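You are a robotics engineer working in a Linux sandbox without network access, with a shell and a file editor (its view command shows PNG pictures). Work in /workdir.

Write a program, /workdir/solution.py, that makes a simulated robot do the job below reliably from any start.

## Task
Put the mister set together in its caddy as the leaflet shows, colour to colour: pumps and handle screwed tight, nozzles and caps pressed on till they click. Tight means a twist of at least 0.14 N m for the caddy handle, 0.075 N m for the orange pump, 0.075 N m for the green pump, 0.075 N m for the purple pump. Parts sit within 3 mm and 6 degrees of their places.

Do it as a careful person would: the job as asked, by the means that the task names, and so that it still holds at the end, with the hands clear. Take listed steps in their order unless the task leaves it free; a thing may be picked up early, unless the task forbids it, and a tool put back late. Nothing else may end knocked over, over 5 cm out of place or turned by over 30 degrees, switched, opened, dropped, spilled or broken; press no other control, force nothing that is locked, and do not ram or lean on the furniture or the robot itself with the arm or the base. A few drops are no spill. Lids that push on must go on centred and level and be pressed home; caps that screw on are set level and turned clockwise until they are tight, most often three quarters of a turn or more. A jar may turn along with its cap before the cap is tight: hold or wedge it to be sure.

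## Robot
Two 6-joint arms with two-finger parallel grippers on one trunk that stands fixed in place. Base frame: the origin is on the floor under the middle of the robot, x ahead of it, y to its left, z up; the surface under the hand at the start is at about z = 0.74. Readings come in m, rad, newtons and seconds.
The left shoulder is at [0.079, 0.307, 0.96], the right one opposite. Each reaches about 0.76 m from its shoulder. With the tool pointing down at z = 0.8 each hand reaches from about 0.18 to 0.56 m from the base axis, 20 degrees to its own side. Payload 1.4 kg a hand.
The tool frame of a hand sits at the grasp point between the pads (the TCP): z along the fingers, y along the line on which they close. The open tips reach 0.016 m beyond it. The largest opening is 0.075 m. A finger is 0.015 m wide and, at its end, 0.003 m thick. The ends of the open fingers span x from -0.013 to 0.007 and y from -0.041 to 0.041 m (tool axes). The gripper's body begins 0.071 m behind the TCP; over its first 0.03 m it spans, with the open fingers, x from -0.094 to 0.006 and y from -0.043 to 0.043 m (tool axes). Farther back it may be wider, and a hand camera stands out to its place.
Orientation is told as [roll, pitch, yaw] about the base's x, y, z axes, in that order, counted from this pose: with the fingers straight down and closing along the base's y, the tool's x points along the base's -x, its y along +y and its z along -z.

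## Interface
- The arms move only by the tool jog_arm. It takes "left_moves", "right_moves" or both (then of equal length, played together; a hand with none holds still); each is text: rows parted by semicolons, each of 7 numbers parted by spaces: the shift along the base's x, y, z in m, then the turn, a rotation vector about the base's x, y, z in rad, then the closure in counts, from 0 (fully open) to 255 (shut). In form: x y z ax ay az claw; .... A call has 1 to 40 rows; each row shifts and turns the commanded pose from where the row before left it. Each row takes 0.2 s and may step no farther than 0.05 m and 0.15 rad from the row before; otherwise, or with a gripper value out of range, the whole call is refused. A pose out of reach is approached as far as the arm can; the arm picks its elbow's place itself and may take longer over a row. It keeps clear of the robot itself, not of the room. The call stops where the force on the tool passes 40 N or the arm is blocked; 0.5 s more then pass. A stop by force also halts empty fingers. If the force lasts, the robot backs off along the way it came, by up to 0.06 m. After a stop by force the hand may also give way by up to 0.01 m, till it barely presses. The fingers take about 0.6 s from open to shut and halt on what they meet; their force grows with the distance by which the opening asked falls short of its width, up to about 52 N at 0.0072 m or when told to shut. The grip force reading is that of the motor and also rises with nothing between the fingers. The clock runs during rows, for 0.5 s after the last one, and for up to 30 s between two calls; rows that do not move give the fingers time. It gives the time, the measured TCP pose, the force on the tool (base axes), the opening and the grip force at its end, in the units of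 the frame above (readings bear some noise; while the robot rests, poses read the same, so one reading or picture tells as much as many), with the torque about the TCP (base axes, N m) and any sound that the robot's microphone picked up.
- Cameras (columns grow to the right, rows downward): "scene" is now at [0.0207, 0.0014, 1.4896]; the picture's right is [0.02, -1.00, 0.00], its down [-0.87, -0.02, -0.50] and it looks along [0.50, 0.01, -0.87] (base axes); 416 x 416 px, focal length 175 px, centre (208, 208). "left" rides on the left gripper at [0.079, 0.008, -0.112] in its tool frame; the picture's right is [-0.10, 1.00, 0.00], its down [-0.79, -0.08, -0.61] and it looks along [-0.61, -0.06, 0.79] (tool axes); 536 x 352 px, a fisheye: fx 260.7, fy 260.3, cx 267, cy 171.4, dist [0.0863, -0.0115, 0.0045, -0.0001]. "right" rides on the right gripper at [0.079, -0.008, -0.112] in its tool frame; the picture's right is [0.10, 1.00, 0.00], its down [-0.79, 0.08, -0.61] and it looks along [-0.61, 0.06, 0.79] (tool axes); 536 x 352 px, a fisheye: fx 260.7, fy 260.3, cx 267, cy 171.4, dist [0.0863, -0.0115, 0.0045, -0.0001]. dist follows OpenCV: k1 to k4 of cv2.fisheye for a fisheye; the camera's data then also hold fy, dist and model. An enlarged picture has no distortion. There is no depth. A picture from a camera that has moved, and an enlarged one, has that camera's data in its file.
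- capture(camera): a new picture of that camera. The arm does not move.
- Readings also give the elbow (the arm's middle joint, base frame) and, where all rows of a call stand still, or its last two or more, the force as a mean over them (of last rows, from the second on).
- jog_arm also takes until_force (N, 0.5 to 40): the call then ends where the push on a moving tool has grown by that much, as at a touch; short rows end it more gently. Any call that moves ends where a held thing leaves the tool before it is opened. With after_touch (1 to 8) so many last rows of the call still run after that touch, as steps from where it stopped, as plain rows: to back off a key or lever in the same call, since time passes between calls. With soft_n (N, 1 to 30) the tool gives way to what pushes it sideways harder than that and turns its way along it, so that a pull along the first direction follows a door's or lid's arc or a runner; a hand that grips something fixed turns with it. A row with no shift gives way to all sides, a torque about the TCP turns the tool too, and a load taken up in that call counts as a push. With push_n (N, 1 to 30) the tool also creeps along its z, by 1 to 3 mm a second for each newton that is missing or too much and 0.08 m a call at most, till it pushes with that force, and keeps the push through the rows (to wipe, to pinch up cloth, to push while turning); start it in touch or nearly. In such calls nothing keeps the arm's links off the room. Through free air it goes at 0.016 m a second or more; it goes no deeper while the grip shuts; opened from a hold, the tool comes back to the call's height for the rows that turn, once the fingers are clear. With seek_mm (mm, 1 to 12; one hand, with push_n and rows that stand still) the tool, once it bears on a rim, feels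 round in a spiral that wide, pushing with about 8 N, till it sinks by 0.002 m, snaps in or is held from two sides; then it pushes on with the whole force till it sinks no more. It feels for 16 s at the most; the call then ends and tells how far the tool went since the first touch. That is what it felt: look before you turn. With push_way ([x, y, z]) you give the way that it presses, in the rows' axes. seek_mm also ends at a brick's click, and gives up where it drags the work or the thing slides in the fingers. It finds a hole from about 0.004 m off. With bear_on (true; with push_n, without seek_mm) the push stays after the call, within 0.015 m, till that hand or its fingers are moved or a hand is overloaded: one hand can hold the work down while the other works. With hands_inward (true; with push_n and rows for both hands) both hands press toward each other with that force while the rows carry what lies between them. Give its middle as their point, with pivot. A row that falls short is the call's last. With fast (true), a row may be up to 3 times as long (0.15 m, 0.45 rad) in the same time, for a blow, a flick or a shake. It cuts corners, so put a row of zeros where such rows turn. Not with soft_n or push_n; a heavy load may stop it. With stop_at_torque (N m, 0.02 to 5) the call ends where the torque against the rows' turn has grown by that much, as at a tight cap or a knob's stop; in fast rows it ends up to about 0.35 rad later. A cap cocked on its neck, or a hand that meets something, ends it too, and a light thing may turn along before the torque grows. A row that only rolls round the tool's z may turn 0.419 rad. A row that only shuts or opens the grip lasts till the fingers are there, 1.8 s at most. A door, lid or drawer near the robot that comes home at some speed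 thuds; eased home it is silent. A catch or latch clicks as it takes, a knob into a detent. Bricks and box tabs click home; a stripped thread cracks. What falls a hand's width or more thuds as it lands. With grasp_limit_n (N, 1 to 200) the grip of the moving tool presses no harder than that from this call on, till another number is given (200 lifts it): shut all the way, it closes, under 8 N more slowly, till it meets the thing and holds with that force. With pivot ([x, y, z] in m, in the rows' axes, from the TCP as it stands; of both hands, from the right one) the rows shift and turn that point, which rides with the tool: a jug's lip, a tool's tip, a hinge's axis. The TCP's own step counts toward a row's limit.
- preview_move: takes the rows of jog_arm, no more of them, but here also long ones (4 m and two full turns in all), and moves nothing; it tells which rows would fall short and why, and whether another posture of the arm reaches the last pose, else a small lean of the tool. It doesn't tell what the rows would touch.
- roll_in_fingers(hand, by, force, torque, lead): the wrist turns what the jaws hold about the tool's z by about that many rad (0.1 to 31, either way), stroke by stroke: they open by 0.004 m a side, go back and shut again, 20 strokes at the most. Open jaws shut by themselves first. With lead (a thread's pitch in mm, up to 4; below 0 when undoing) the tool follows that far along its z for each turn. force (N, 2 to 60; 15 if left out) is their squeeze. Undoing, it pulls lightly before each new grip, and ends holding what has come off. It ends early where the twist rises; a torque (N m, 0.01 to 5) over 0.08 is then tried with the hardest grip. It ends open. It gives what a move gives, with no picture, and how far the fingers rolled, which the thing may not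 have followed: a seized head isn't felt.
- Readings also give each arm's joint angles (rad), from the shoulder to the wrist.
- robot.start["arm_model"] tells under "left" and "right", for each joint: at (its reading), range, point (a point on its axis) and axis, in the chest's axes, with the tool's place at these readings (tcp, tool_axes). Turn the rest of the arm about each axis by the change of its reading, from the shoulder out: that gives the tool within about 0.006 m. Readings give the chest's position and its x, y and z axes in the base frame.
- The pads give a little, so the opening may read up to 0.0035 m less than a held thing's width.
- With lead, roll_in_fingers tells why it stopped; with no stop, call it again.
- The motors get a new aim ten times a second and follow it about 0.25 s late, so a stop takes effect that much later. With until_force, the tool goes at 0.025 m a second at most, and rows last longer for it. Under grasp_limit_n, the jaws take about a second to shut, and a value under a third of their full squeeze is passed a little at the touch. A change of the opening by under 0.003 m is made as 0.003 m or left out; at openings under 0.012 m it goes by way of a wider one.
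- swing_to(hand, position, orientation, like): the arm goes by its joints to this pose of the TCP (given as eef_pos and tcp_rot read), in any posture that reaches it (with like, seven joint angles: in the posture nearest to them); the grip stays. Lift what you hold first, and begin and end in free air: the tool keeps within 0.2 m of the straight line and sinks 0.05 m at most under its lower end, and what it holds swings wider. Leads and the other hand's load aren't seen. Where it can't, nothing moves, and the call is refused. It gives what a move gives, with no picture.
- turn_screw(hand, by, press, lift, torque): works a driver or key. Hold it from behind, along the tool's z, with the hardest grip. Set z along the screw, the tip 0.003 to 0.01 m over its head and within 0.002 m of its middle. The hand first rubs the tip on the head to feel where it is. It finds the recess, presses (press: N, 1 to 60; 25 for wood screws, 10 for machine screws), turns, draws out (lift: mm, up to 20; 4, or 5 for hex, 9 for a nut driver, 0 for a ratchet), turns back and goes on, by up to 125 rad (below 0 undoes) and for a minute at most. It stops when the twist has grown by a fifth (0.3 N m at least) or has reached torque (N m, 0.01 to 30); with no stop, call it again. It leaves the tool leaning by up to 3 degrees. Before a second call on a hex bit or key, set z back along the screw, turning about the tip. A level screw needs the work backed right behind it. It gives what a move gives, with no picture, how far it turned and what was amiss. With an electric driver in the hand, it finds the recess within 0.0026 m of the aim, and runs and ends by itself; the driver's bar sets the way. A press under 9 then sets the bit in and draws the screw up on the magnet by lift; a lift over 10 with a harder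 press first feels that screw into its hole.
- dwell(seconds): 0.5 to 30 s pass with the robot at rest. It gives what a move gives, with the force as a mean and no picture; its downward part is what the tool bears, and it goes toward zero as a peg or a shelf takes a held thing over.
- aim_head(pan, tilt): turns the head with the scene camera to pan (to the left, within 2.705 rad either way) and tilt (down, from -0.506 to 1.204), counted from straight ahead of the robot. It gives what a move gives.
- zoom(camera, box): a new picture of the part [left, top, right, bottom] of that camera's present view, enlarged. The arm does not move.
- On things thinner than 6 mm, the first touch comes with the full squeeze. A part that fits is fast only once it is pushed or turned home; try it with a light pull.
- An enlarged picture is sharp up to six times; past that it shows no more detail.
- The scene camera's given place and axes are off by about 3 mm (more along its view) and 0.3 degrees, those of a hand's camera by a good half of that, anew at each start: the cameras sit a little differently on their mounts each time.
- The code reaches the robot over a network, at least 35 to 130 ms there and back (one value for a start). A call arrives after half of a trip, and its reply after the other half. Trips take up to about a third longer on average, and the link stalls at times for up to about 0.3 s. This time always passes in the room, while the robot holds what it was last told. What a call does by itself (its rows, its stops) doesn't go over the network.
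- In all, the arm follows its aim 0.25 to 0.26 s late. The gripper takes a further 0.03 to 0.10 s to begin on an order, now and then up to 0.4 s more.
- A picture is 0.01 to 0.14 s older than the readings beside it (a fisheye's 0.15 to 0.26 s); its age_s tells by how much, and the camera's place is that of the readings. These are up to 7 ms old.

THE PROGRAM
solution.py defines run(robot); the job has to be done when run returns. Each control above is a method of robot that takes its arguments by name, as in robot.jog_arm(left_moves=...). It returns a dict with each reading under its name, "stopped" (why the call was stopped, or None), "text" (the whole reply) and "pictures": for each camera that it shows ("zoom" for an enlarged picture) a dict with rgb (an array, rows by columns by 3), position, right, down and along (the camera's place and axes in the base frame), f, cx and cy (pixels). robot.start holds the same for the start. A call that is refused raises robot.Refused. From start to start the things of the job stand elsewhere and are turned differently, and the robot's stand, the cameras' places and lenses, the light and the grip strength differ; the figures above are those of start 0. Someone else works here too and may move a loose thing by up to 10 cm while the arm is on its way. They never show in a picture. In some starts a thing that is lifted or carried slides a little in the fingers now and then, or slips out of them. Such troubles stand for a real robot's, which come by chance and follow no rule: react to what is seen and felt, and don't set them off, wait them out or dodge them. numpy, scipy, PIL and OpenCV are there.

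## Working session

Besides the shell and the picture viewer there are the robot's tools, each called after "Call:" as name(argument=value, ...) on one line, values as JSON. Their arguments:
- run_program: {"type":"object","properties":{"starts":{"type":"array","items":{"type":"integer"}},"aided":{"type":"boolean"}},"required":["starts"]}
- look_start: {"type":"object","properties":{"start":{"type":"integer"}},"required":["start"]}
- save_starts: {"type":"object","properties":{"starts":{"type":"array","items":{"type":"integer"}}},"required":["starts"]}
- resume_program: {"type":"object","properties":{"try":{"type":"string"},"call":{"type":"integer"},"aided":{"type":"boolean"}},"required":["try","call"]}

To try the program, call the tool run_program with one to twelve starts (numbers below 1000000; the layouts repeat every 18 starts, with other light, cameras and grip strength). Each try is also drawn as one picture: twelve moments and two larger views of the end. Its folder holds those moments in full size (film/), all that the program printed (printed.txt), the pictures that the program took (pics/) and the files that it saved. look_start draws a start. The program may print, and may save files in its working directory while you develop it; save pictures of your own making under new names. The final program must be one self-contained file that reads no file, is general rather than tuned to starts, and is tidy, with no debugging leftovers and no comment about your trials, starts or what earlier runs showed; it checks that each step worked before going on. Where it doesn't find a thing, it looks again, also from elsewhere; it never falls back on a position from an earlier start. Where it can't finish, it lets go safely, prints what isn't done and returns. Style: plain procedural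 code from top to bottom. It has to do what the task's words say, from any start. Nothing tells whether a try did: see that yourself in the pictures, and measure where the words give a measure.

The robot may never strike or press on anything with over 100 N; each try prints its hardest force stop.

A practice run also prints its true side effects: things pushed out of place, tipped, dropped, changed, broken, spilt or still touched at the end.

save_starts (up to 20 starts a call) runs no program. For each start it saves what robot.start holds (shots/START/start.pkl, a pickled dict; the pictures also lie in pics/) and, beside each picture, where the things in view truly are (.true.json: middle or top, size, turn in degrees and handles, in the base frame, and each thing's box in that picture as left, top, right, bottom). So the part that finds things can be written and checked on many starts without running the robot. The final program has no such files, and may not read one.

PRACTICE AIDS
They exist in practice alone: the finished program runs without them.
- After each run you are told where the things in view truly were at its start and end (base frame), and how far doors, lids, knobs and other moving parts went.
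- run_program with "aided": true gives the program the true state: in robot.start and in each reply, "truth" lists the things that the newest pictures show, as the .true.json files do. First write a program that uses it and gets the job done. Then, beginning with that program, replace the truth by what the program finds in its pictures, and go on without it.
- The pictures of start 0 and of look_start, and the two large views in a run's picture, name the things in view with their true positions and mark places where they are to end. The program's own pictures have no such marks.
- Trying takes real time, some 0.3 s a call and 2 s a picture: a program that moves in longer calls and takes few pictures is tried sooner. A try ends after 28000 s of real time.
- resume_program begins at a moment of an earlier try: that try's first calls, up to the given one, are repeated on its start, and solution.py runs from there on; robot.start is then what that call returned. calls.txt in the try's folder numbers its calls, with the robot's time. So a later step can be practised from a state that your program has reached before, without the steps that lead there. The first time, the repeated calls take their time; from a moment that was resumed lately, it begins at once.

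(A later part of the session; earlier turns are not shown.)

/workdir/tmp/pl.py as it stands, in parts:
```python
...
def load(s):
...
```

```bash
cd /workdir && cat > tmp/last.py <<'EOF'
import sys, glob, json, os, cv2, numpy as np
run = sys.argv[1]; starts = sys.argv[2:]
rows = []
for s in starts:
    fs = sorted(glob.glob('/workdir/runs/%s_start%s/pics/*_zoom.png' % (run, s)), key=lambda f: int(os.path.basename(f).split('_')[0]))[-1:]
    for f in fs:
        im = cv2.resize(cv2.imread(f), (400, 400), interpolation=cv2.INTER_AREA)
        cv2.putText(im, s + ' ' + os.path.basename(f), (3, 16), 0, .55, (0, 255, 255), 2); rows.append(im)
rows += [0 * rows[0]] * (-len(rows) % 4)
cv2.imwrite('/workdir/tmp/last.png', np.vstack([np.hstack(rows[i:i + 4]) for i in range(0, len(rows), 4)]))
EOF
python3 tmp/last.py 066 248 249 250 251 252 253 255 256 257 258 259 260; sed -n '/^def press_home/,$p' solution.py
```

```text
def press_home(hand, name, touch):
    """Press a held part down harder and harder till it snaps. Tells whether it has been pressed in full.

    Given the height at which the part touched, stop early unless it gives way from there along the seat's axis.
    """
    arm = arms[hand]
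    aim, load, caught = arm['aim'], bearing(hand, arm['q'], arm['hold'][:3, 3], 1.0), True
    for force in range(3, PUSHES[things[name]['kind']] + 1, 3):
        try:
            send(hand, np.linspace(arm['aim'], aim + force * load, 4)[1:])
        except Stopped:
            break
        if force == 9 and touch is not None and not arm['snapped']:
            over = seen_on_seat(hand, name)[0]
            caught = over[2] < touch - 0.7 * MM and length(over[:2]) < (0.7 if things[name]['kind'] == 'nozzle' else 2) * MM
        if arm['snapped'] or not caught:
            break
    send(hand, np.linspace(arm['aim'], aim, force // 4 + 2)[1:])
    things[name]['presses'] = things[name].get('presses', 0) + caught
    return caught or arm['snapped']


def comes_free(hand, name):
    """Lift a held part a little and tell whether its seat stays behind; if that comes along, put both back."""
    arm = arms[hand]
    height = min(seen_on_seat(hand, name)[0][2], FITS[things[name]['kind']]['mouth'] + 2 * MM)
    glide(hand, shift(UP * 12 * MM) @ arm['touch'], 0.3, learn=False)
    if seen_on_seat(hand, name, 12 * MM)[0][2] > height + 3 * MM:
        arm['touch'] = None
        return True
    glide(hand, arm['touch'], 0.3, learn=False)
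    return False


def press_on(hand, name):
    """Press home a held part that touches its seat. If it is not centred, lift it off and give how far it was aside.

    A nozzle that is pressed hard off centre jams on the stem, so it has to be seen to give way first, or to hold on.
    """
    kind = things[name]['kind']
    for tugs in range(3):
        over, aside = seen_on_seat(hand, name)
        sure = tugs == 2 or kind == 'cap' and over[2] < FITS[kind]['mouth'] - 3 * MM
        if (tugs or kind == 'cap' or length(aside) < 2.5 * MM) and press_home(hand, name, None if sure else over[2]):
            return None
        if comes_free(hand, name):
            break
    return aside


def count_as_set(name):
    things[name].update(state='set', pose=place_of(name))


def leave_on_seat(hand, name):
    """Let go of a part on its seat, and see how it sits."""
    thing = things[name]
    kind, heights = thing['kind'], FITS[thing['kind']]
    highest = {'pump': 14 * MM, 'handle': 7.5 * MM}.get(kind, 4.5 * MM)
    if kind in PUSH_GRIPS and not arms[hand]['snapped']:
        highest = 1.8 * MM if thing.get('presses', 0) > 1 else -np.inf
    thing.update({'out of sight': True, 'seen closely': True})
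    let_go(hand, 'started' if kind in PUSHES else 'loose')
    back_off(hand)
    height = inspect(hand, name, [heights['rest'] * (kind in THREADS), heights['mouth']], may_leave=True)
    if height > highest or angle_between(thing['pose'][:3, 2], UP) > 0.09:
        thing['state'] = 'started' if kind in (*PUSH_GRIPS, 'pump') else 'loose'
        raise Trouble('the %s has not gone home' % name)
    if kind not in THREADS:
        count_as_set(name)


def set_on_seat(hand, name, spin):
    """Bring a held part to its seat and leave it there, pushed home unless it is to be screwed."""
    hover = shift(UP * FITS[things[name]['kind']]['rise']) @ spin @ inverse(arms[hand]['hold'])
    travel(hand, motor_angles(hand, hover)[0], pace=0.7)
    rest(hand)
    if seat_of(name) != 'caddy':
        glance_at_caddy(hand)
    check_both(hand, name, 8 * MM)
    enter(hand, name, spin)
    leave_on_seat(hand, name)


def press_again(name):
    """Take hold of a part that has not gone home and press it home, or else lift it off."""
    hand = grasp(name)
    squeeze(hand, PUSH_GRIPS[things[name]['kind']])
    if press_on(hand, name) is None:
        leave_on_seat(hand, name)
    else:
        lift(hand, 30 * MM)


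def lean_of(name):
    """By how much a part on its seat has swung about the line on which the fingers closed; a look along that line shows it."""
    view = side_view(name)
    if not view or refit_seat(view, name, 6 * MM) < 0.5:
        return 0.0
    place = things[name]['pose'] = place_of(name)
    pose, share, _ = fit(view, [(things[name]['kind'], np.eye(4))], place, place @ shift(UP * 4 * MM),
                         [0.4 * MM, 0.4 * MM, 1 * MM, 0.12, 0.12, 0], 3 * MM, others_than(name, *stack_under(name)[1:]))
    ahead = level(heading(place[:3, 3] - view['eye']))
    return abs(np.cross(ahead, pose[:3, 2])[2]) * (share > 0.5)


def set_upright(name):
    """Right a nozzle that leans on its stem by squeezing it between upright pads, and press it down again."""
    pinch = things[name]['pinch']
    for _ in range(2):
        if lean_of(name) < 0.06:
            return
        hand = grasp(name)
        squeeze(hand, PUSH_GRIPS['nozzle'])
        sink(hand, 0, arms[hand]['hold'][:3, 3], 15)
        let_go(hand, 'set')
        things[name].update(pose=place_of(name), pinch=pinch)
        back_off(hand)


# ---------------------------------------------------------------- screwing

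# For each kind: the thread's pitch.
THREADS = {'pump': 3 * MM, 'handle': 1 * MM}
STROKE_STEP = np.radians(6)


def plan_strokes(name):
    """The hand, and its poses about the foot of a part, for the longest easy stroke clockwise."""
    kind, foot = things[name]['kind'], shift(place_of(name)[:3, 3] + UP * FITS[things[name]['kind']]['rest'] / 2)
    best = (-np.inf, None, None)
    for hand, lean in itertools.product(HANDS, np.radians(np.arange(-20, 61, 10))):
        yaws = azimuth_from(hand, foot[:3, 3]) + np.arange(np.pi, -np.pi, -STROKE_STEP)
        tools = np.array([turn(UP * yaw) for yaw in yaws]) @ inverse(hold_for(kind, lean))
        cost = strain_of(hand, foot @ tools, GRIPS[kind][1] + 12 * MM, around(name), 12 * MM, push=PUSHES[kind])
        q = motor_angles(hand, foot @ tools)[0]
        cost[1:][np.abs(np.diff(q, axis=0)).max(1) > 0.4] = np.inf
        for count in range(4, 19):
            windows = np.lib.stride_tricks.sliding_window_view(cost, count + 1)
            scores = 5 * np.log(count) - (windows.max(1) + windows.mean(1)) / 2
            if scores.max() > best[0]:
                best = (scores.max(), hand, tools[np.argmax(scores):][:count + 1])
    if best[1] is None:
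        raise Cramped('neither hand has room to turn the %s' % name, foot[:3, 3])
    return best[1:]


def stroke_once(hand, name, tools, grip, push, **stop):
    """Grip a part, turn it while bearing down, let go and turn back. Gives the angle turned, and whether the twist stopped it."""
    arm, kind = arms[hand], things[name]['kind']
    tools = shift(things[name]['pose'][:3, 3]) @ tools
    axis = things[name]['pose'][:3, 3] + UP * GRIPS[kind][0]
    point = apply(inverse(tools[0]), axis)
    path = motor_angles(hand, tools)[0]
    follow(hand, [path[0]], 0.3, learn=False)
    if not squeeze(hand, grip, GRIPS[kind][1]):
        raise Trouble('the fingers have missed the %s' % name)
    pressed = path + bearing(hand, path, point, push)
    pressed += np.clip(np.gradient(pressed, axis=0) / 0.003, -1, 1) * arm['band'] - arm['bias']
    send(hand, np.linspace(arm['aim'], pressed[0], push // 5 + 2)[1:])
    before = tool_now(hand)
    try:
        reading = send(hand, pressed[1:], **stop)
    except Stopped as stopped:
        reading = stopped.args[1]
        if not stop or 'orque' not in str(reading['stopped']):
            raise
    turned = -rotation_vector(tool_now(hand) @ inverse(before))[2]
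    end = np.argmin(length(path - arm['q']))
    send(hand, np.linspace(arm['aim'], arm['q'] - arm['bias'], push // 5 + 2)[1:])
    open_to(hand, GRIPS[kind][1] + 12 * MM)
    follow(hand, path[end::-1], 0.8, learn=False)
    return turned, bool(reading['stopped'])


def screw_pump(hand, name, tools):
    """Run a pump down on its bottle, then tighten it while bearing down so hard that the bottle holds in its socket."""
    height, turned, tightened, sunk = inspect(hand, name, [height_over_place(name)]), things[name].get('turned', 0.0), 0.0, 0.0
    while tightened < np.radians(240) or sunk > 0.7 * MM:
        if turned > np.radians(2600):
            raise Trouble('the %s does not run down its thread' % name)
        down = height < 2.5 * MM
        push = PUSHES['pump'] if down else min(6 + 6 * int(turned / np.radians(400)), PUSHES['pump'])
        angle = 0.0
        while angle < np.radians(130):
            angle += max(stroke_once(hand, name, tools, 45 if push > 10 else 25, push)[0], STROKE_STEP)
        turned = things[name]['turned'] = turned + angle
        tightened += angle * (down and turned > np.radians(750))
        sunk = height - inspect(hand, name, [max(height - angle / (2 * np.pi) * THREADS['pump'], 0), height])
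        height -= sunk
    if height > 2.8 * MM:
        raise Trouble('the %s is not down on its bottle' % name)


def screw_handle(hand, name, tools):
    """Turn the handle till two strokes in a row end early against a firm twist."""
    thing = things[name]
    turned, checked, firm, limit = thing.get('turned', 0.0), -np.inf, 0, 0.17
    while firm < 2:
        if turned > np.radians(3000) or limit > 0.45:
            raise Trouble('the handle does not come tight')
        height = max(FITS['handle']['rest'] - turned / (2 * np.pi) * THREADS['handle'], 0)
        if turned > checked + np.radians(240):
            checked = turned
            inspect(hand, name, [height])
        thing['pose'] = place_of(name) @ shift(UP * height)
        angle, stopped = stroke_once(hand, name, tools, 26 if turned < np.radians(1900) else 40, PUSHES['handle'],
                                     stop_at_torque=limit + 0.05 * firm)
        turned = thing['turned'] = turned + max(angle, STROKE_STEP)
        firm = firm + 1 if stopped and turned > np.radians(1000) else 0
        limit += 0.04 * (stopped and not firm)
    if inspect(hand, name, [0.0]) > 2.5 * MM:
        raise Trouble('the handle is not down on the caddy')


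def screw(name):
    hand, tools = plan_strokes(name)
    kind = things[name]['kind']
    start = shift(things[name]['pose'][:3, 3]) @ tools[0]
    take_turn(hand)
    open_to(hand, GRIPS[kind][1] + 16 * MM)
    travel(hand, motor_angles(hand, shift(unit(UP - start[:3, 2]) * 40 * MM) @ start)[0])
    rest(hand)
    glance_at_caddy(hand)
    inspect(hand, name, [height_over_place(name)])
    arms[hand]['goal'] = shift(things[name]['pose'][:3, 3]) @ tools[0]
    glide(hand, arms[hand]['goal'], 0.3)
    (screw_pump if kind == 'pump' else screw_handle)(hand, name, tools)
    count_as_set(name)
    back_off(hand)
    glance_at_caddy(hand)


# ---------------------------------------------------------------- the job

def is_set(name):
    return name in things and things[name]['state'] == 'set'


def cost_of_taking(name):
    return min([option['cost'] for option in grasps_of(name, False) or grasps_of(name, True)], default=HOPELESS)


def fenced_in(name):
    """Whether a part would be much harder to take than now, once its turn has come and the caddy has filled."""
    now, cost = dict(things), cost_of_taking(name)
    for other, (kind, colour) in PARTS.items():
        if other != name and STEPS.index(kind) <= STEPS.index(PARTS[name][0]):
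            things[other] = dict(new_thing(kind, place_of(other), colour), state='set')
    later = cost_of_taking(name)
    things.clear()
    things.update(now)
    return later > max(AWKWARD, cost + REGRASP_COST)


def clear_the_way():
    """Move aside those parts near the caddy that it would fence in."""
    for name, (kind, _) in PARTS.items():
        if (kind in STEPS[2:] and name in things and things[name]['state'] == 'loose' and not things[name].get('moved')
                and distance_to(things['caddy'], middle_of(things[name])) < 0.12 and fenced_in(name)):
            move_aside(name)


def make_room(name, point):
    """Check on a part for which the hands find no room at a point, and move aside the loose part that is nearest to that point."""
    if name in things and things[name]['state'] == 'loose':
        make_sure_of(name)
    near = [(float(distance_to(thing, point)), other) for other, thing in things.items()
            if other in PARTS and other != name and thing['state'] == 'loose' and not thing.get('moved')]
    if near and min(near)[0] < 0.2:
        move_aside(min(near)[1])


def put_in(name):
    """Take a part from wherever it is to its place, putting it down on the way where one grasp will not do."""
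    if holder() and arms[holder()]['load'] != name:
        move_aside(arms[holder()]['load'])
    if name not in things:
        survey([name], 6)
    if name not in things:
        world['fallen'].add(name)
        raise Trouble('the %s is not to be seen' % name)
    if things[name]['state'] == 'loose':
        things[name]['aside'] = False
    if things[name]['state'] == 'started' and things[name]['kind'] in PUSH_GRIPS:
        press_again(name)
    for _ in range(4):
        if things[name]['state'] in ('loose', 'held'):
            hand = holder() or pick(name)
            pose, on_seat = plan_put(hand, name)
            (set_on_seat if on_seat else put_down)(hand, name, pose)
    if things[name]['state'] == 'started':
        screw(name)
    if not is_set(name):
        raise Trouble('the %s does not get to its place' % name)
    if things[name]['kind'] == 'nozzle':
        set_upright(name)


def over_seat(name, leeway):
    """How high a part is over its place, if it is within some leeway of the line up from there."""
    foot = apply(inverse(place_of(name)), things[name]['pose'][:3, 3]) if seat_of(name) in things else np.ones(3)
    return foot[2] if length(foot[:2]) < leeway and foot[2] > -20 * MM else np.inf


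def free_hand(hand):
    """Bring a hand out of where it got into trouble. It keeps what it holds, unless that may be caught on its seat.

    A part that does not show in the fingers, or gives trouble twice in one hold, is to be put down and looked at anew.
    """
    arm, name = arms[hand], arms[hand]['load']
    if name and not still_held(hand):
        let_go(hand, 'loose')
        forget(name)
    elif name and arm['touch'] is not None:
        glide(hand, arm['touch'], 0.3, learn=False)
        let_go(hand, 'started')
        things[name]['pose'] = place_of(name) @ shift(UP * FITS[things[name]['kind']]['mouth'] / 2)
    elif name:
        lift(hand, max(40 * MM, FITS[things[name]['kind']]['rise'] - over_seat(name, 30 * MM)))
        arm['setbacks'] += 1
        if not refit_load(hand, look_at(hand, name, 10 * MM)) or arm['setbacks'] > 1:
            things[name].update({'aside': True, 'way up': np.zeros(3)})
    if not arm['load'] and tool_now(hand)[2, 3] < world['table'] + 0.2:
        open_to(hand, min(arm['width'] + 8 * MM, FULL_OPENING))
        back_off(hand)


def recover():
    """After a trouble: shun the poses that led to it, get the hands clear and look at the table again."""
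    for hand in HANDS:
        arms[hand]['barred'].append(arms[hand]['goal'])
        free_hand(hand)
    survey([], 0)
    for name in [name for name, thing in things.items() if thing.pop('doubted', False)]:
        if not is_on_seat(name):
            forget(name)
            survey([], 0)


def attempt(step, *arguments):
    """Run a step. Gives the trouble that it ran into, if any."""
    try:
        step(*arguments)
    except (Trouble, world['robot'].Refused, LookupError, TypeError, ValueError, cv2.error) as trouble:
        print('Trouble:', trouble.args[0] if isinstance(trouble, Trouble) else repr(trouble))
        return trouble
    return None


def went_well(step, *arguments):
    """Run a step, and recover if it runs into trouble."""
    world['trouble'] = attempt(step, *arguments)
    for _ in range(3 if world['trouble'] else 0):
        if not attempt(recover):
            break
    return not world['trouble']


def assemble():
    """Put in the parts step by step, those for the far sockets first, turning to another when one gives trouble."""
    tries, step = dict.fromkeys(PARTS, 0), STEPS[0]
    for _ in range(3):
        if went_well(clear_the_way):
            break
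    while not all(map(is_set, PARTS)):
        kind = next(PARTS[name][0] for name in PARTS if not is_set(name))
        if kind != step:
            step = kind
            went_well(survey, [], 0)
        held = holder() and arms[holder()]['load']
        name = min((name for name in PARTS if PARTS[name][0] == kind and not is_set(name)),
                   key=lambda name: (name != held, tries[name], -length(place_of(name)[:2, 3])))
        if tries[name] == 7:
            return
        tries[name] += 1
        if not went_well(put_in, name) and isinstance(world['trouble'], Cramped) and tries[name] > 1:
            went_well(make_room, name, world['trouble'].args[1])


def run(robot):
    start_up(robot)
    if any(not attempt(get_ready) for _ in range(4)):
        assemble()
    for _ in range(2):
        if holder():
            went_well(move_aside, arms[holder()]['load'])
    for hand in HANDS:
        if arms[hand]['load']:
            attempt(let_go, hand, 'loose')
        attempt(park, hand)
    undone = [name for name in PARTS if not is_set(name)]
    print('Not done: ' + ', '.join(undone) if undone else 'The mister set is together.')
```

View /workdir/tmp/last.png

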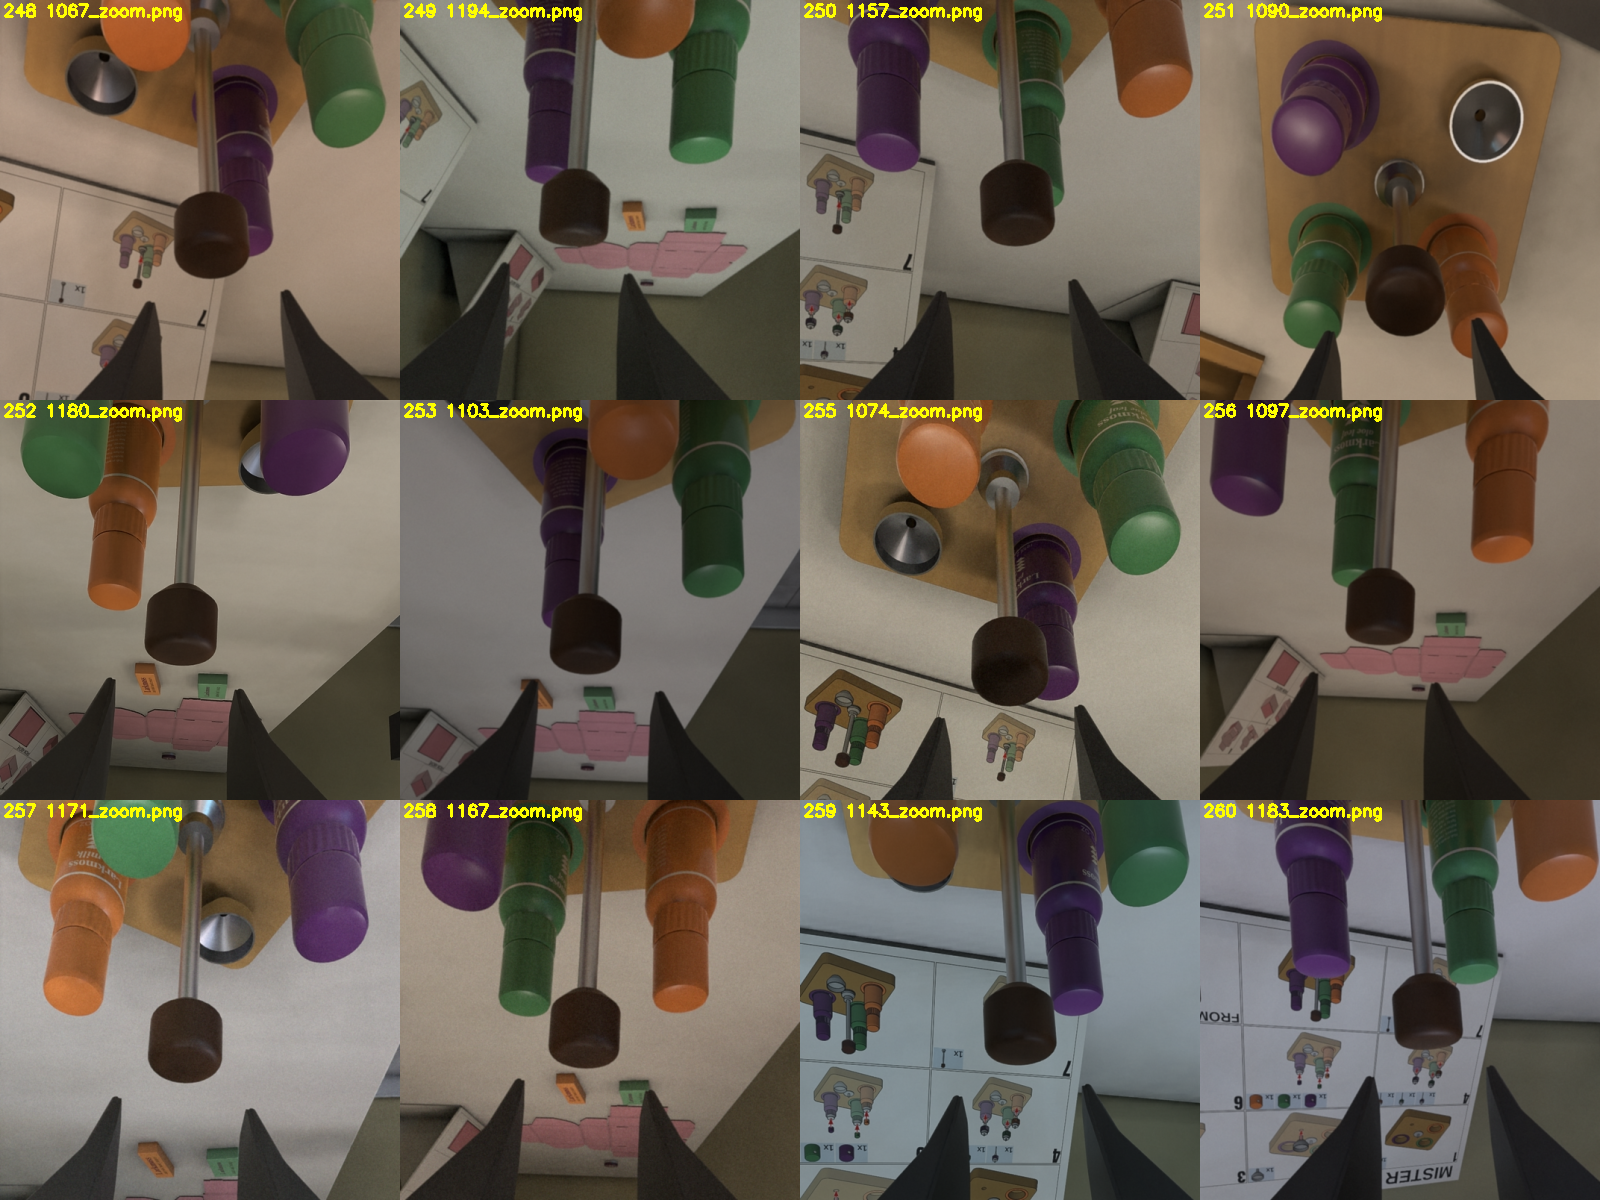

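```bash
cd /workdir && cat > tmp/nozz.py <<'EOF'
import sys, glob, json, os, cv2, numpy as np
cases = [(249,.562,.042),(251,.387,.089),(252,.45,-.05),(253,.49,-.085),(258,.54,-.104),(259,.507,.013)]
rows = []
for s, x, y in cases:
    fs = sorted(glob.glob('/workdir/runs/066_start%d/pics/*_zoom.png' % s), key=lambda f: int(os.path.basename(f).split('_')[0]))
    got = []
    for f in fs:
        c = json.load(open(f[:-3] + 'json'))
        if c['position'][2] > 1.35: continue
        d = np.array([x, y, .85]) - c['position']; z = d @ c['along']
        if z <= 0: continue
        u, v = c['cx'] + c['f'] * (d @ c['right']) / z, c['cy'] + c['f'] * (d @ c['down']) / z
        if np.hypot(u - c['cx'], v - c['cy']) / c['f'] * z < 0.03: got.append(f)
    # keep the later ones (nozzle and cap steps)
    got = [f for f in got if int(os.path.basename(f).split('_')[0]) > 0.5 * int(os.path.basename(fs[-1]).split('_')[0])]
    print(s, [os.path.basename(f).split('_')[0] for f in got])
EOF
python3 tmp/nozz.py; cat src/devhook.py; ls exp; cat exp/full.py; sed -n 1,60p exp/log.py
```

```text
249 ['629', '630', '632', '647', '663', '678', '694', '709', '712', '749', '881']
251 ['753', '883']
252 ['608', '609', '611', '627', '643', '658', '674', '689', '692', '813', '821', '825', '955']
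253 ['749', '754', '758', '882', '912', '918', '922', '930']
258 ['678', '685', '689', '899', '959', '960', '963', '972', '982']
259 ['762', '895', '959']

# ================= dev hooks (never in the final file)
import pickle as _pickle, time as _time, os as _os, traceback as _tb
np.set_printoptions(linewidth=200, suppress=True, precision=2)
_DEV = dict(calls=0, views=0, fits=0, log=open('dev.txt', 'w', buffering=1), reuse=None)
def say(*a):
    print('[%d %.0fs]' % (_DEV['calls'], world.get('reading', {}).get('t', 0)), *a, file=_DEV['log'])
class _Counting:
    def __init__(s, robot): s.r = robot; s.start = robot.start; s.Refused = robot.Refused
    def __getattr__(s, name):
        def call(**k):
            _DEV['calls'] += 1
            r = getattr(s.r, name)(**k)
            extra = [l for l in r.get('text', '').split('\n') if l and not l.startswith(('left_', 'right_', 'chest', 'head', 't:', 'taken', 'truth', 'stops so far')) and 'joints allow' not in l and 'times; it has' not in l]
            if extra: say('  ROBOT', name, extra)
            if 'truth' in r: _DEV.setdefault('truth', {}).update({t['name']: t for t in r['truth']})
            return r
        return call
_look0, _fit0, _overview0, _find_part0, _find_block0 = look, fit, overview, find_part, find_block
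def _keep(view):
    _DEV['views'] += 1; view['n'] = _DEV['views']
    _os.makedirs('v', exist_ok=True)
    _pickle.dump(dict(view={k: v for k, v in view.items() if k not in ('shades', 'smooth', 'blurred', 'tints', 'draw')}, arms=arms, things=things, table=world['table'], truth=_DEV.get('truth', {}),
                      world={k: v for k, v in world.items() if k not in ('robot', 'lens', 'reading', 'sightings', 'ways', 'trouble')}), open('v/%03d.pkl' % view['n'], 'wb'))
    cv2.imwrite('v/%03d.jpg' % view['n'], view['rgb'][..., ::-1])
    return view
def look(camera, point, radius): return _keep(_look0(camera, point, radius))
def overview(): return _keep(_overview0())
def _draw(view, pieces, pose, share, others):
    im = view.setdefault('draw', np.clip(view['rgb'][..., ::-1] * 1.15, 0, 255).astype(np.uint8))
    P, T = visible_lines(view, pieces, pose, others)
    if len(P):
        for u in project(view, apply(pose, P)): cv2.circle(im, (int(round(u[0])), int(round(u[1]))), 1, (0, 255, 255) if share > .6 else (0, 0, 255), -1)
    cv2.imwrite('v/%03d.jpg' % view['n'], im)
    return len(P)
def fit(view, pieces, pose, frame, spread, reach, others=(), *more):
    out = _fit0(view, pieces, pose, frame, spread, reach, others, *more)
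    if not _DEV.get('quiet'):
        n = _draw(view, pieces, out[0], out[1], others)
        d = six_of(inverse(frame) @ out[0] @ inverse(pose) @ frame)
        say('  fit v%d' % view['n'], view['camera'][0], '+'.join(p[0] for p in pieces), '%.2f n%d' % (out[1], n), (d[:3] * 1000).round(1), np.degrees(d[3:]).round(1))
    return out
def find_part(view, name, poses):
    _DEV['quiet'] = True; out = _find_part0(view, name, poses); _DEV['quiet'] = False
    if out[0] > .55: _draw(view, [(PARTS[name][0], np.eye(4))], out[1], out[0], others_than(name))
    if out[0] > .3: say('   try v%d' % view['n'], name, '%.2f' % out[0])
    return out
def find_block(view, kind, spots, yaws):
    _DEV['quiet'] = True; out = _find_block0(view, kind, spots, yaws); _DEV['quiet'] = False
    return out
def checkpoint(name):
    _pickle.dump(dict(world={k: v for k, v in world.items() if k not in ('robot', 'trouble')}, arms=arms, things=things, calls=_DEV['calls'], views=_DEV['views'], truth=_DEV.get('truth', {})), open('cp_%s.pkl' % name, 'wb'))
    say('CHECKPOINT', name, 'call', _DEV['calls'])
def restore(robot, path):
    d = _pickle.load(open('/workdir/runs/' + path, 'rb'))
    for store, key in ((world, 'world'), (arms, 'arms'), (things, 'things')): store.clear(); store.update(d[key])
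    world['robot'] = robot; _DEV['calls'] = d['calls']; _DEV['views'] = d['views']; _DEV['truth'] = d['truth']
def run(robot):
    t0 = _time.process_time()
    try:
        experiment(_Counting(robot))
    except Exception:
        say(_tb.format_exc()); print(_tb.format_exc()[-600:])
    say('END cpu %.0f' % (_time.process_time() - t0))
    checkpoint('end')
def twist_of(reading, hand, axis):
    lever = np.array(reading[hand + '_eef_pos']) - axis
    return (np.array(reading[hand + '_moment']) + np.cross(lever, reading[hand + '_ft_force']))[2]
common.py
doubt.py
drop.py
e1.py
e10.py
e11.py
e12.py
e13.py
e14.py
e15.py
e16.py
e17.py
e18.py
e19.py
e2.py
e20.py
e21.py
e22.py
e23.py
e24.py
e3.py
e4.py
e5.py
e54.py
e55.py
e56.py
e6.py
e61.py
e7.py
e8.py
e9.py
full.py
log.py
def experiment(robot):
    _DEV['max troubles'] = 8
    _final_run(robot)
def true_of(n): return _DEV.get('truth', {}).get({'funnel': 'refill funnel', 'handle': 'caddy handle', 'caddy': 'bamboo caddy'}.get(n, n))
_put_in0 = put_in
def put_in(name):
    if is_set(name): return
    checkpoint('%s_%d' % (name.replace(' ', '_'), _DEV['calls']))
    _put_in0(name)
    t, c = true_of(name), true_of('caddy')
    say('DONE', name, t and c and ((np.array(t['centre']) - c['centre']) * 1000, t['tilt'], c['centre'], c['yaw']), 'cpu %.0f' % _time.process_time())
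_recover0 = recover
def recover():
    _DEV['troubles'] = _DEV.get('troubles', 0) + 1
    if _DEV['troubles'] > _DEV.get('max troubles', 8): raise RuntimeError('too many troubles')
    _recover0()
_get_ready0 = get_ready
def get_ready():
    _get_ready0(); checkpoint('ready')
_take_reading0 = take_reading
def take_reading(reading):
    for top, base in [('%s pump' % c, '%s bottle' % c) for c in ('orange', 'green', 'purple')] + [('handle', 'caddy')]:
        now = {t['name'] for t in reading.get('truth', [])}
        a, b = true_of(top), true_of(base)
        if a and b and a['name'] in now and b['name'] in now and top in things and things[top]['state'] == 'started':
            rel, old = a['yaw'] - b['yaw'], _DEV.get('rel ' + top)
            if old is not None and (rel - old) % 360:
                _DEV.setdefault('rels', []).append(int((rel - old + 180) % 360 - 180))
            _DEV['rel ' + top] = rel
    return _take_reading0(reading)
_screw0 = screw
def screw(name):
    _DEV['rels'] = []
    _screw0(name)
    say('  REL', name, _DEV['rels'])
```

```bash
cd /workdir && cat > tmp/nozz2.py <<'EOF'
import sys, glob, json, os, cv2, numpy as np
cases = [(249,.562,.042,'purple'),(251,.387,.089,'green'),(252,.45,-.05,'purple'),(253,.49,-.085,'orange'),(258,.54,-.104,'purple'),(259,.507,.013,'orange')]
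rows = []
for s, x, y, col in cases:
    fs = sorted(glob.glob('/workdir/runs/066_start%d/pics/*_zoom.png' % s), key=lambda f: int(os.path.basename(f).split('_')[0]))
    got = []
    for f in fs:
        c = json.load(open(f[:-3] + 'json')); k = int(os.path.basename(f).split('_')[0])
        if c['position'][2] > 1.35 or k < 720 or k > 1010: continue
        d = np.array([x, y, .85]) - c['position']; z = d @ c['along']
        if z <= 0: continue
        u, v = c['cx'] + c['f'] * (d @ c['right']) / z, c['cy'] + c['f'] * (d @ c['down']) / z
        if np.hypot(u - c['cx'], v - c['cy']) / c['f'] * z < 0.045: got.append((k, f))
    print(s, [k for k, _ in got])
    idx = np.unique(np.linspace(0, len(got) - 1, 8).round().astype(int))
    ims = []
    for i in idx:
        k, f = got[i]
        im = cv2.resize(cv2.imread(f), (200, 200), interpolation=cv2.INTER_AREA); im = np.clip(im * 1.3, 0, 255).astype(np.uint8)
        cv2.putText(im, '%d %s %d' % (s, col, k), (3, 14), 0, .45, (0, 255, 255), 1); ims.append(im)
    ims += [0 * ims[0]] * (8 - len(ims)); rows.append(np.hstack(ims))
cv2.imwrite('/workdir/tmp/last.png', np.vstack(rows))
EOF
python3 tmp/nozz2.py
```

```text
249 [739, 745, 749, 875, 881, 908, 917, 921, 963]
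251 [744, 749, 753, 874, 883, 972, 995]
252 [813, 821, 825, 955]
253 [749, 754, 758, 882, 908, 909, 912, 918, 922, 930]
258 [794, 798, 890, 899, 959, 960, 963, 972, 982]
259 [751, 758, 762, 891, 895, 959]
```

View /workdir/tmp/last.png

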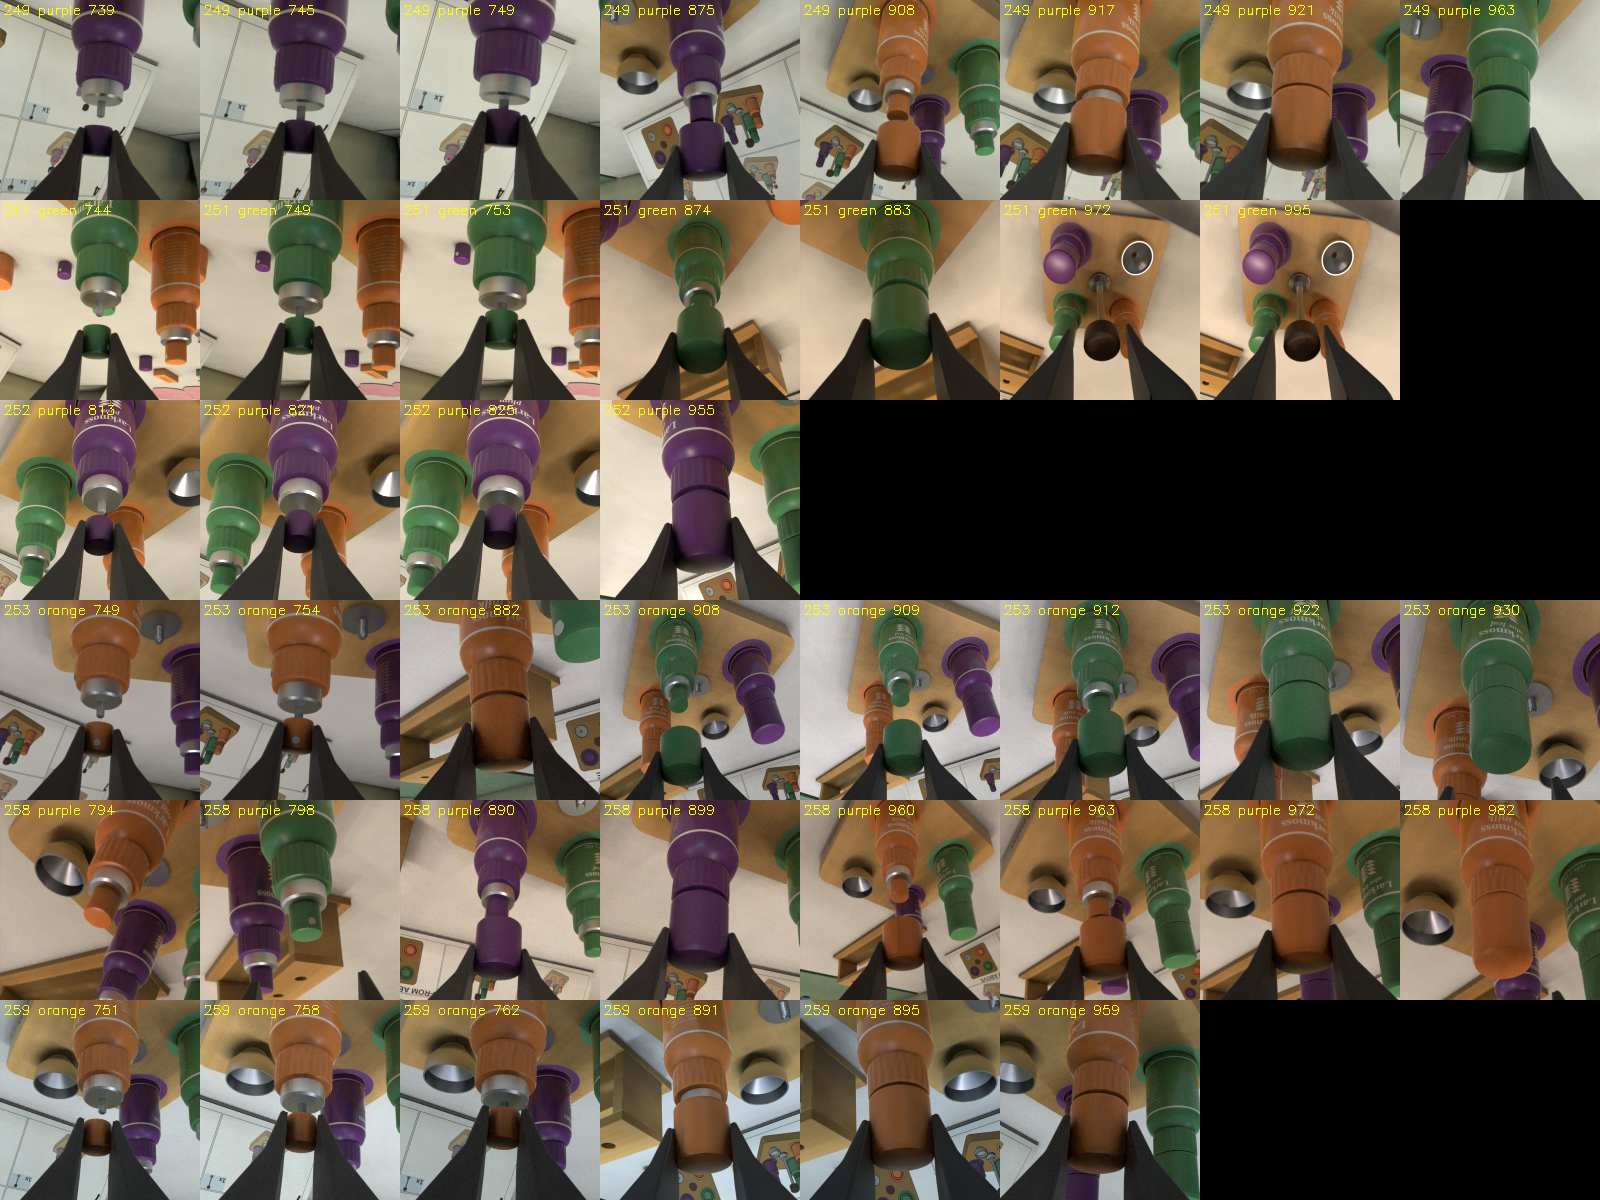

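```bash
cd /workdir && ls runs/066_start256/pics | sed 's/^[0-9]*_//' | sort | uniq -c; cat runs/066_start256/pics/$(ls runs/066_start256/pics | grep zoom.json | head -1); echo; cat > tmp/nozz3.py <<'EOF'
import glob, json, os, cv2, numpy as np
num = lambda f: int(os.path.basename(f).split('_')[0])
rows = []
for s, a, b in [(252, 935, 956), (253, 862, 883), (259, 875, 896)]:
    fs = [f for f in sorted(glob.glob('/workdir/runs/066_start%d/pics/*_zoom.png' % s), key=num) if a <= num(f) <= b][-5:]
    ims = []
    for f in fs:
        im = np.clip(cv2.resize(cv2.imread(f), (260, 260), interpolation=cv2.INTER_AREA) * 1.3, 0, 255).astype(np.uint8)
        cv2.putText(im, '%d %d' % (s, num(f)), (3, 14), 0, .5, (0, 255, 255), 1); ims.append(im)
    rows.append(np.hstack(ims + [0 * ims[0]] * (5 - len(ims))))
cv2.imwrite('/workdir/tmp/last.png', np.vstack(rows))
# 256: zooms aimed at the green pump, with their call numbers
calls = [l.split() for l in open('/workdir/runs/066_start256/calls.txt')]
zooms = [c for c in calls if c[3] == 'zoom']
fs = sorted(glob.glob('/workdir/runs/066_start256/pics/*_zoom.png'), key=num)
print(len(zooms), len(fs))
for c, f in zip(zooms, fs):
    j = json.load(open(f[:-3] + 'json'))
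    d = np.array([.546, -.008, .83]) - j['position']; z = d @ j['along']
    u, v = (d @ j['right']) + (j['cx'] - j.get('width', 2 * j['cx']) / 2) / j['f'] * z, d @ j['down']
    if j['position'][2] < 1.35 and z > 0 and np.hypot(u, v) < 0.05 and 250 < int(c[0]) < 760: print(c[0], c[1], num(f), np.round(j['position'], 3), round(np.hypot(u, v), 3))
EOF
python3 tmp/nozz3.py
```

```text
      1 left.json
      1 left.png
      1 right.json
      1 right.png
      1 scene.json
      1 scene.png
    224 zoom.json
    224 zoom.png
{"position": [0.0218, -0.0082, 1.4913], "right": [-0.1191, -0.9929, 0.0], "down": [-0.8469, 0.1016, -0.522], "along": [0.5182, -0.0622, -0.853], "f": 1022.2, "cx": 842.9, "cy": 410.5, "age_s": 0.044}
224 224
270 433.0 306 [ 0.552 -0.224  0.854] 0.045
285 464.8 323 [ 0.552 -0.225  0.853] 0.044
300 497.3 339 [ 0.552 -0.225  0.852] 0.044
315 530.9 355 [ 0.551 -0.225  0.85 ] 0.043
330 564.6 372 [ 0.551 -0.225  0.848] 0.042
345 598.1 388 [ 0.551 -0.224  0.846] 0.042
390 685.7 435 [ 0.54  -0.156  0.853] 0.013
405 717.0 451 [ 0.542 -0.155  0.853] 0.013
420 747.9 467 [ 0.541 -0.156  0.852] 0.011
435 780.8 483 [ 0.541 -0.157  0.849] 0.008
450 814.3 498 [ 0.541 -0.157  0.849] 0.008
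465 847.6 514 [ 0.541 -0.156  0.847] 0.007
468 850.3 517 [ 0.539 -0.176  0.885] 0.042
677 1226.2 733 [ 0.43  -0.081  0.912] 0.049
684 1238.8 740 [ 0.43  -0.078  0.906] 0.045
688 1242.5 744 [ 0.426 -0.08   0.903] 0.038
715 1289.8 772 [ 0.385 -0.112  0.988] 0.033
716 1290.0 773 [ 0.385 -0.112  0.988] 0.033
719 1295.0 776 [ 0.383 -0.109  0.96 ] 0.021
725 1305.1 782 [ 0.383 -0.108  0.953] 0.02
729 1308.9 786 [ 0.382 -0.108  0.951] 0.021
738 1318.6 795 [ 0.377 -0.114  0.991] 0.032
```

View /workdir/tmp/last.png

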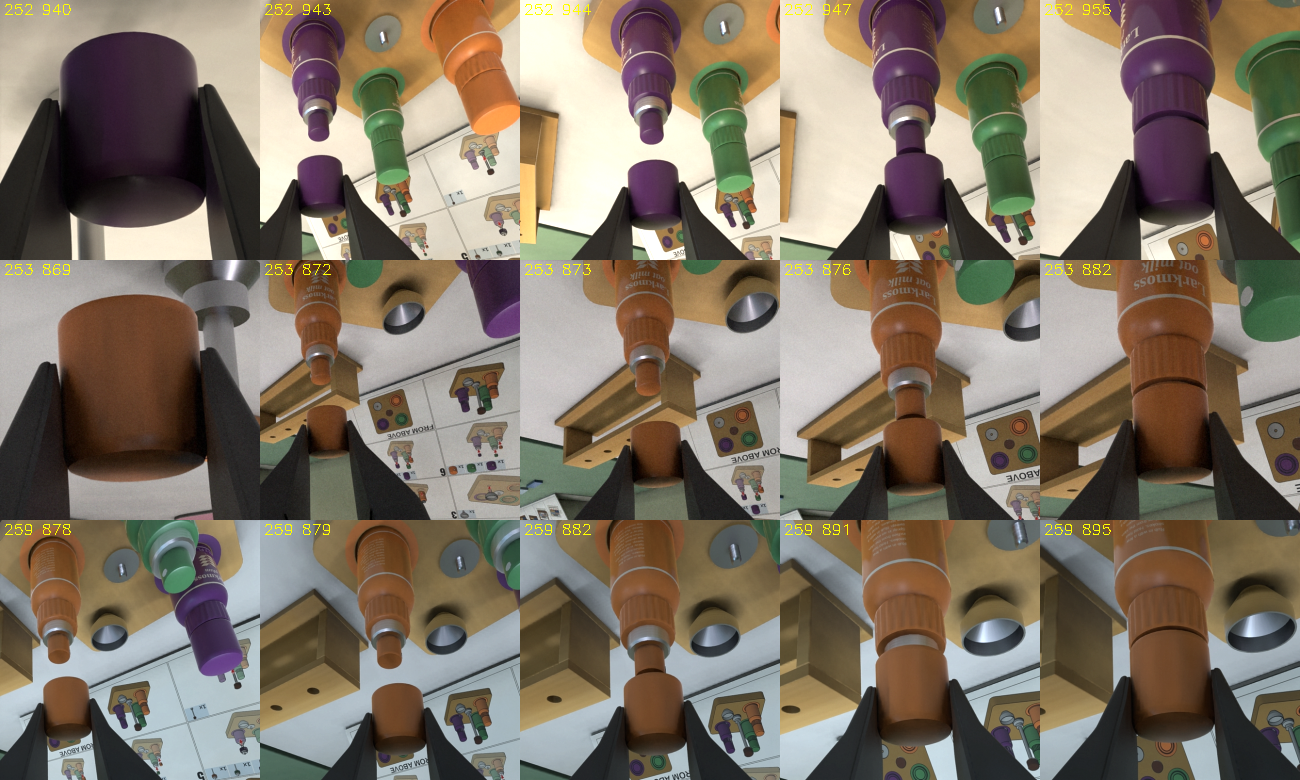

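```bash
cd /workdir && cmp solution.py src_bak_066/solution_066.py && cat > solution.py <<'EOF'
def run(robot):
    for t in robot.start.get('truth', []):
        if 'green' in t['name']:
            print({k: v for k, v in t.items() if k in ('name', 'centre', 'yaw', 'tilt')})
EOF
sed -n 430,470p runs/066_start256/calls.txt | tr '\n' ';'
```

```text
430 768.6 s jog_arm;431 772.8 s jog_arm;432 774.4 s jog_arm;433 775.6 s jog_arm;434 780.8 s jog_arm;435 780.8 s zoom;436 781.9 s jog_arm;437 783.8 s jog_arm;438 785.4 s jog_arm;439 789.6 s jog_arm;440 791.2 s jog_arm;441 792.4 s jog_arm;442 797.6 s jog_arm;443 798.3 s jog_arm;444 800.3 s jog_arm;445 801.9 s jog_arm;446 806.1 s jog_arm;447 807.7 s jog_arm;448 808.9 s jog_arm;449 814.2 s jog_arm;450 814.3 s zoom;451 815.4 s jog_arm;452 817.1 s jog_arm;453 818.7 s jog_arm;454 822.9 s jog_arm;455 824.5 s jog_arm;456 825.7 s jog_arm;457 831.1 s jog_arm;458 831.9 s jog_arm;459 833.6 s jog_arm;460 835.2 s jog_arm;461 839.4 s jog_arm;462 841.0 s jog_arm;463 842.2 s jog_arm;464 847.6 s jog_arm;465 847.6 s zoom;466 849.5 s jog_arm;467 850.3 s jog_arm;468 850.3 s zoom;469 851.9 s jog_arm;470 856.3 s jog_arm;
```

Call:
resume_program(try="066_start256", call=435, aided=true)

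```text
start 256: the program ran to its end; ended at 781 s after 0 calls; force stops 0; side effects: none; picture: runs/067_start256/film.png
truly, at the start (base frame, m): bamboo caddy middle [0.526, -0.06, 0.76], turned -67.0 degrees; orange bottle middle [0.6, 0.308, 0.782], turned 155.0 degrees; green bottle middle [0.419, 0.15, 0.782], turned 103.0 degrees; purple bottle middle [0.603, 0.089, 0.782], turned 152.0 degrees; refill funnel middle [0.57, -0.323, 0.813], turned -165.0 degrees; caddy handle middle [0.458, 0.253, 0.812], turned -148.0 degrees; orange pump middle [0.43, -0.285, 0.753], turned 147.0 degrees; orange nozzle middle [0.369, -0.436, 0.747], turned 69.0 degrees; orange cap middle [0.346, 0.129, 0.754], turned -169.0 degrees; green pump middle [0.352, -0.174, 0.753], turned 15.0 degrees; green nozzle middle [0.518, -0.444, 0.747], turned -46.0 degrees; green cap middle [0.528, 0.276, 0.754], turned 6.0 degrees; purple pump middle [0.363, -0.342, 0.753], turned 161.0 degrees; purple nozzle middle [0.405, -0.3, 0.747], turned -111.0 degrees; purple cap middle [0.485, 0.161, 0.754], turned -92.0 degrees; pump holder middle [0.564, -0.298, 0.775], turned -75.0 degrees
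truly, at the end (base frame, m): bamboo caddy middle [0.526, -0.06, 0.76], turned -67.0 degrees; orange bottle middle [0.476, -0.04, 0.791], turned 111.0 degrees; green bottle middle [0.547, -0.009, 0.791], turned 2.0 degrees; purple bottle middle [0.577, -0.081, 0.791], turned 179.0 degrees; refill funnel middle [0.504, -0.111, 0.77], turned -145.0 degrees; caddy handle middle [0.458, 0.253, 0.812], turned -148.0 degrees; orange pump middle [0.43, -0.285, 0.753], turned 147.0 degrees; orange nozzle middle [0.369, -0.436, 0.747], turned 69.0 degrees; orange cap middle [0.346, 0.129, 0.754], turned -169.0 degrees; green pump middle [0.547, -0.009, 0.811], turned -166.0 degrees; green nozzle middle [0.518, -0.444, 0.747], turned -46.0 degrees; green cap middle [0.528, 0.276, 0.754], turned 6.0 degrees; purple pump middle [0.577, -0.081, 0.81], turned -152.0 degrees; purple nozzle middle [0.405, -0.3, 0.747], turned -111.0 degrees; purple cap middle [0.485, 0.161, 0.754], turned -92.0 degrees; pump holder middle [0.563, -0.298, 0.775], turned -76.0 degrees
truly, parts that move: pink mailer right front ear turns from 90 (shut) to 0 (open) degrees: -0 at the start, -0 to -0 on the way, -0 at the end
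{'name': 'green bottle', 'centre': [0.547, -0.009, 0.791], 'yaw': 2.0, 'tilt': 0}
{'name': 'green pump', 'centre': [0.547, -0.009, 0.811], 'yaw': -166.0, 'tilt': 0}
{'name': 'green nozzle', 'centre': [0.518, -0.444, 0.747], 'yaw': -46.0, 'tilt': 0}
{'name': 'green cap', 'centre': [0.528, 0.276, 0.754], 'yaw': 6.0, 'tilt': 0}
```

Call:
resume_program(try="066_start256", call=450, aided=true)

```text
start 256: the program ran to its end; ended at 814 s after 0 calls; force stops 0; side effects: none; picture: runs/068_start256/film.png
truly, at the start (base frame, m): bamboo caddy middle [0.526, -0.06, 0.76], turned -67.0 degrees; orange bottle middle [0.6, 0.308, 0.782], turned 155.0 degrees; green bottle middle [0.419, 0.15, 0.782], turned 103.0 degrees; purple bottle middle [0.603, 0.089, 0.782], turned 152.0 degrees; refill funnel middle [0.57, -0.323, 0.813], turned -165.0 degrees; caddy handle middle [0.458, 0.253, 0.812], turned -148.0 degrees; orange pump middle [0.43, -0.285, 0.753], turned 147.0 degrees; orange nozzle middle [0.369, -0.436, 0.747], turned 69.0 degrees; orange cap middle [0.346, 0.129, 0.754], turned -169.0 degrees; green pump middle [0.352, -0.174, 0.753], turned 15.0 degrees; green nozzle middle [0.518, -0.444, 0.747], turned -46.0 degrees; green cap middle [0.528, 0.276, 0.754], turned 6.0 degrees; purple pump middle [0.363, -0.342, 0.753], turned 161.0 degrees; purple nozzle middle [0.405, -0.3, 0.747], turned -111.0 degrees; purple cap middle [0.485, 0.161, 0.754], turned -92.0 degrees; pump holder middle [0.564, -0.298, 0.775], turned -75.0 degrees
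truly, at the end (base frame, m): bamboo caddy middle [0.526, -0.06, 0.76], turned -67.0 degrees; orange bottle middle [0.476, -0.04, 0.791], turned 111.0 degrees; green bottle middle [0.547, -0.009, 0.791], turned -178.0 degrees; purple bottle middle [0.577, -0.081, 0.791], turned 179.0 degrees; refill funnel middle [0.504, -0.111, 0.77], turned -145.0 degrees; caddy handle middle [0.458, 0.253, 0.812], turned -148.0 degrees; orange pump middle [0.43, -0.285, 0.753], turned 147.0 degrees; orange cap middle [0.346, 0.129, 0.754], turned -169.0 degrees; green pump middle [0.547, -0.009, 0.811], turned -21.0 degrees; green cap middle [0.528, 0.276, 0.754], turned 6.0 degrees; purple pump middle [0.577, -0.081, 0.81], turned -152.0 degrees; purple cap middle [0.485, 0.161, 0.754], turned -92.0 degrees; pump holder middle [0.563, -0.298, 0.775], turned -76.0 degrees; mister leaflet middle [0.803, -0.186, 0.873], turned -73.0 degrees; pink mailer right front ear middle [0.368, 0.635, 0.741], turned to -0.0 degrees (shut 90.0, open 0.0); pink mailer front wall middle [0.367, 0.755, 0.741], turned to 0.0 degrees (shut 90.0, open 0.0)
truly, parts that move: pink mailer right front ear turns from 90 (shut) to 0 (open) degrees: -0 at the start, -0 to -0 on the way, -0 at the end; pink mailer front wall turns from 90 (shut) to 0 (open) degrees: 0 at the start, 0 to 0 on the way, 0 at the end
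{'name': 'green bottle', 'centre': [0.547, -0.009, 0.791], 'yaw': -178.0, 'tilt': 0}
{'name': 'green pump', 'centre': [0.547, -0.009, 0.811], 'yaw': -21.0, 'tilt': 0}
{'name': 'green cap', 'centre': [0.528, 0.276, 0.754], 'yaw': 6.0, 'tilt': 0}
```

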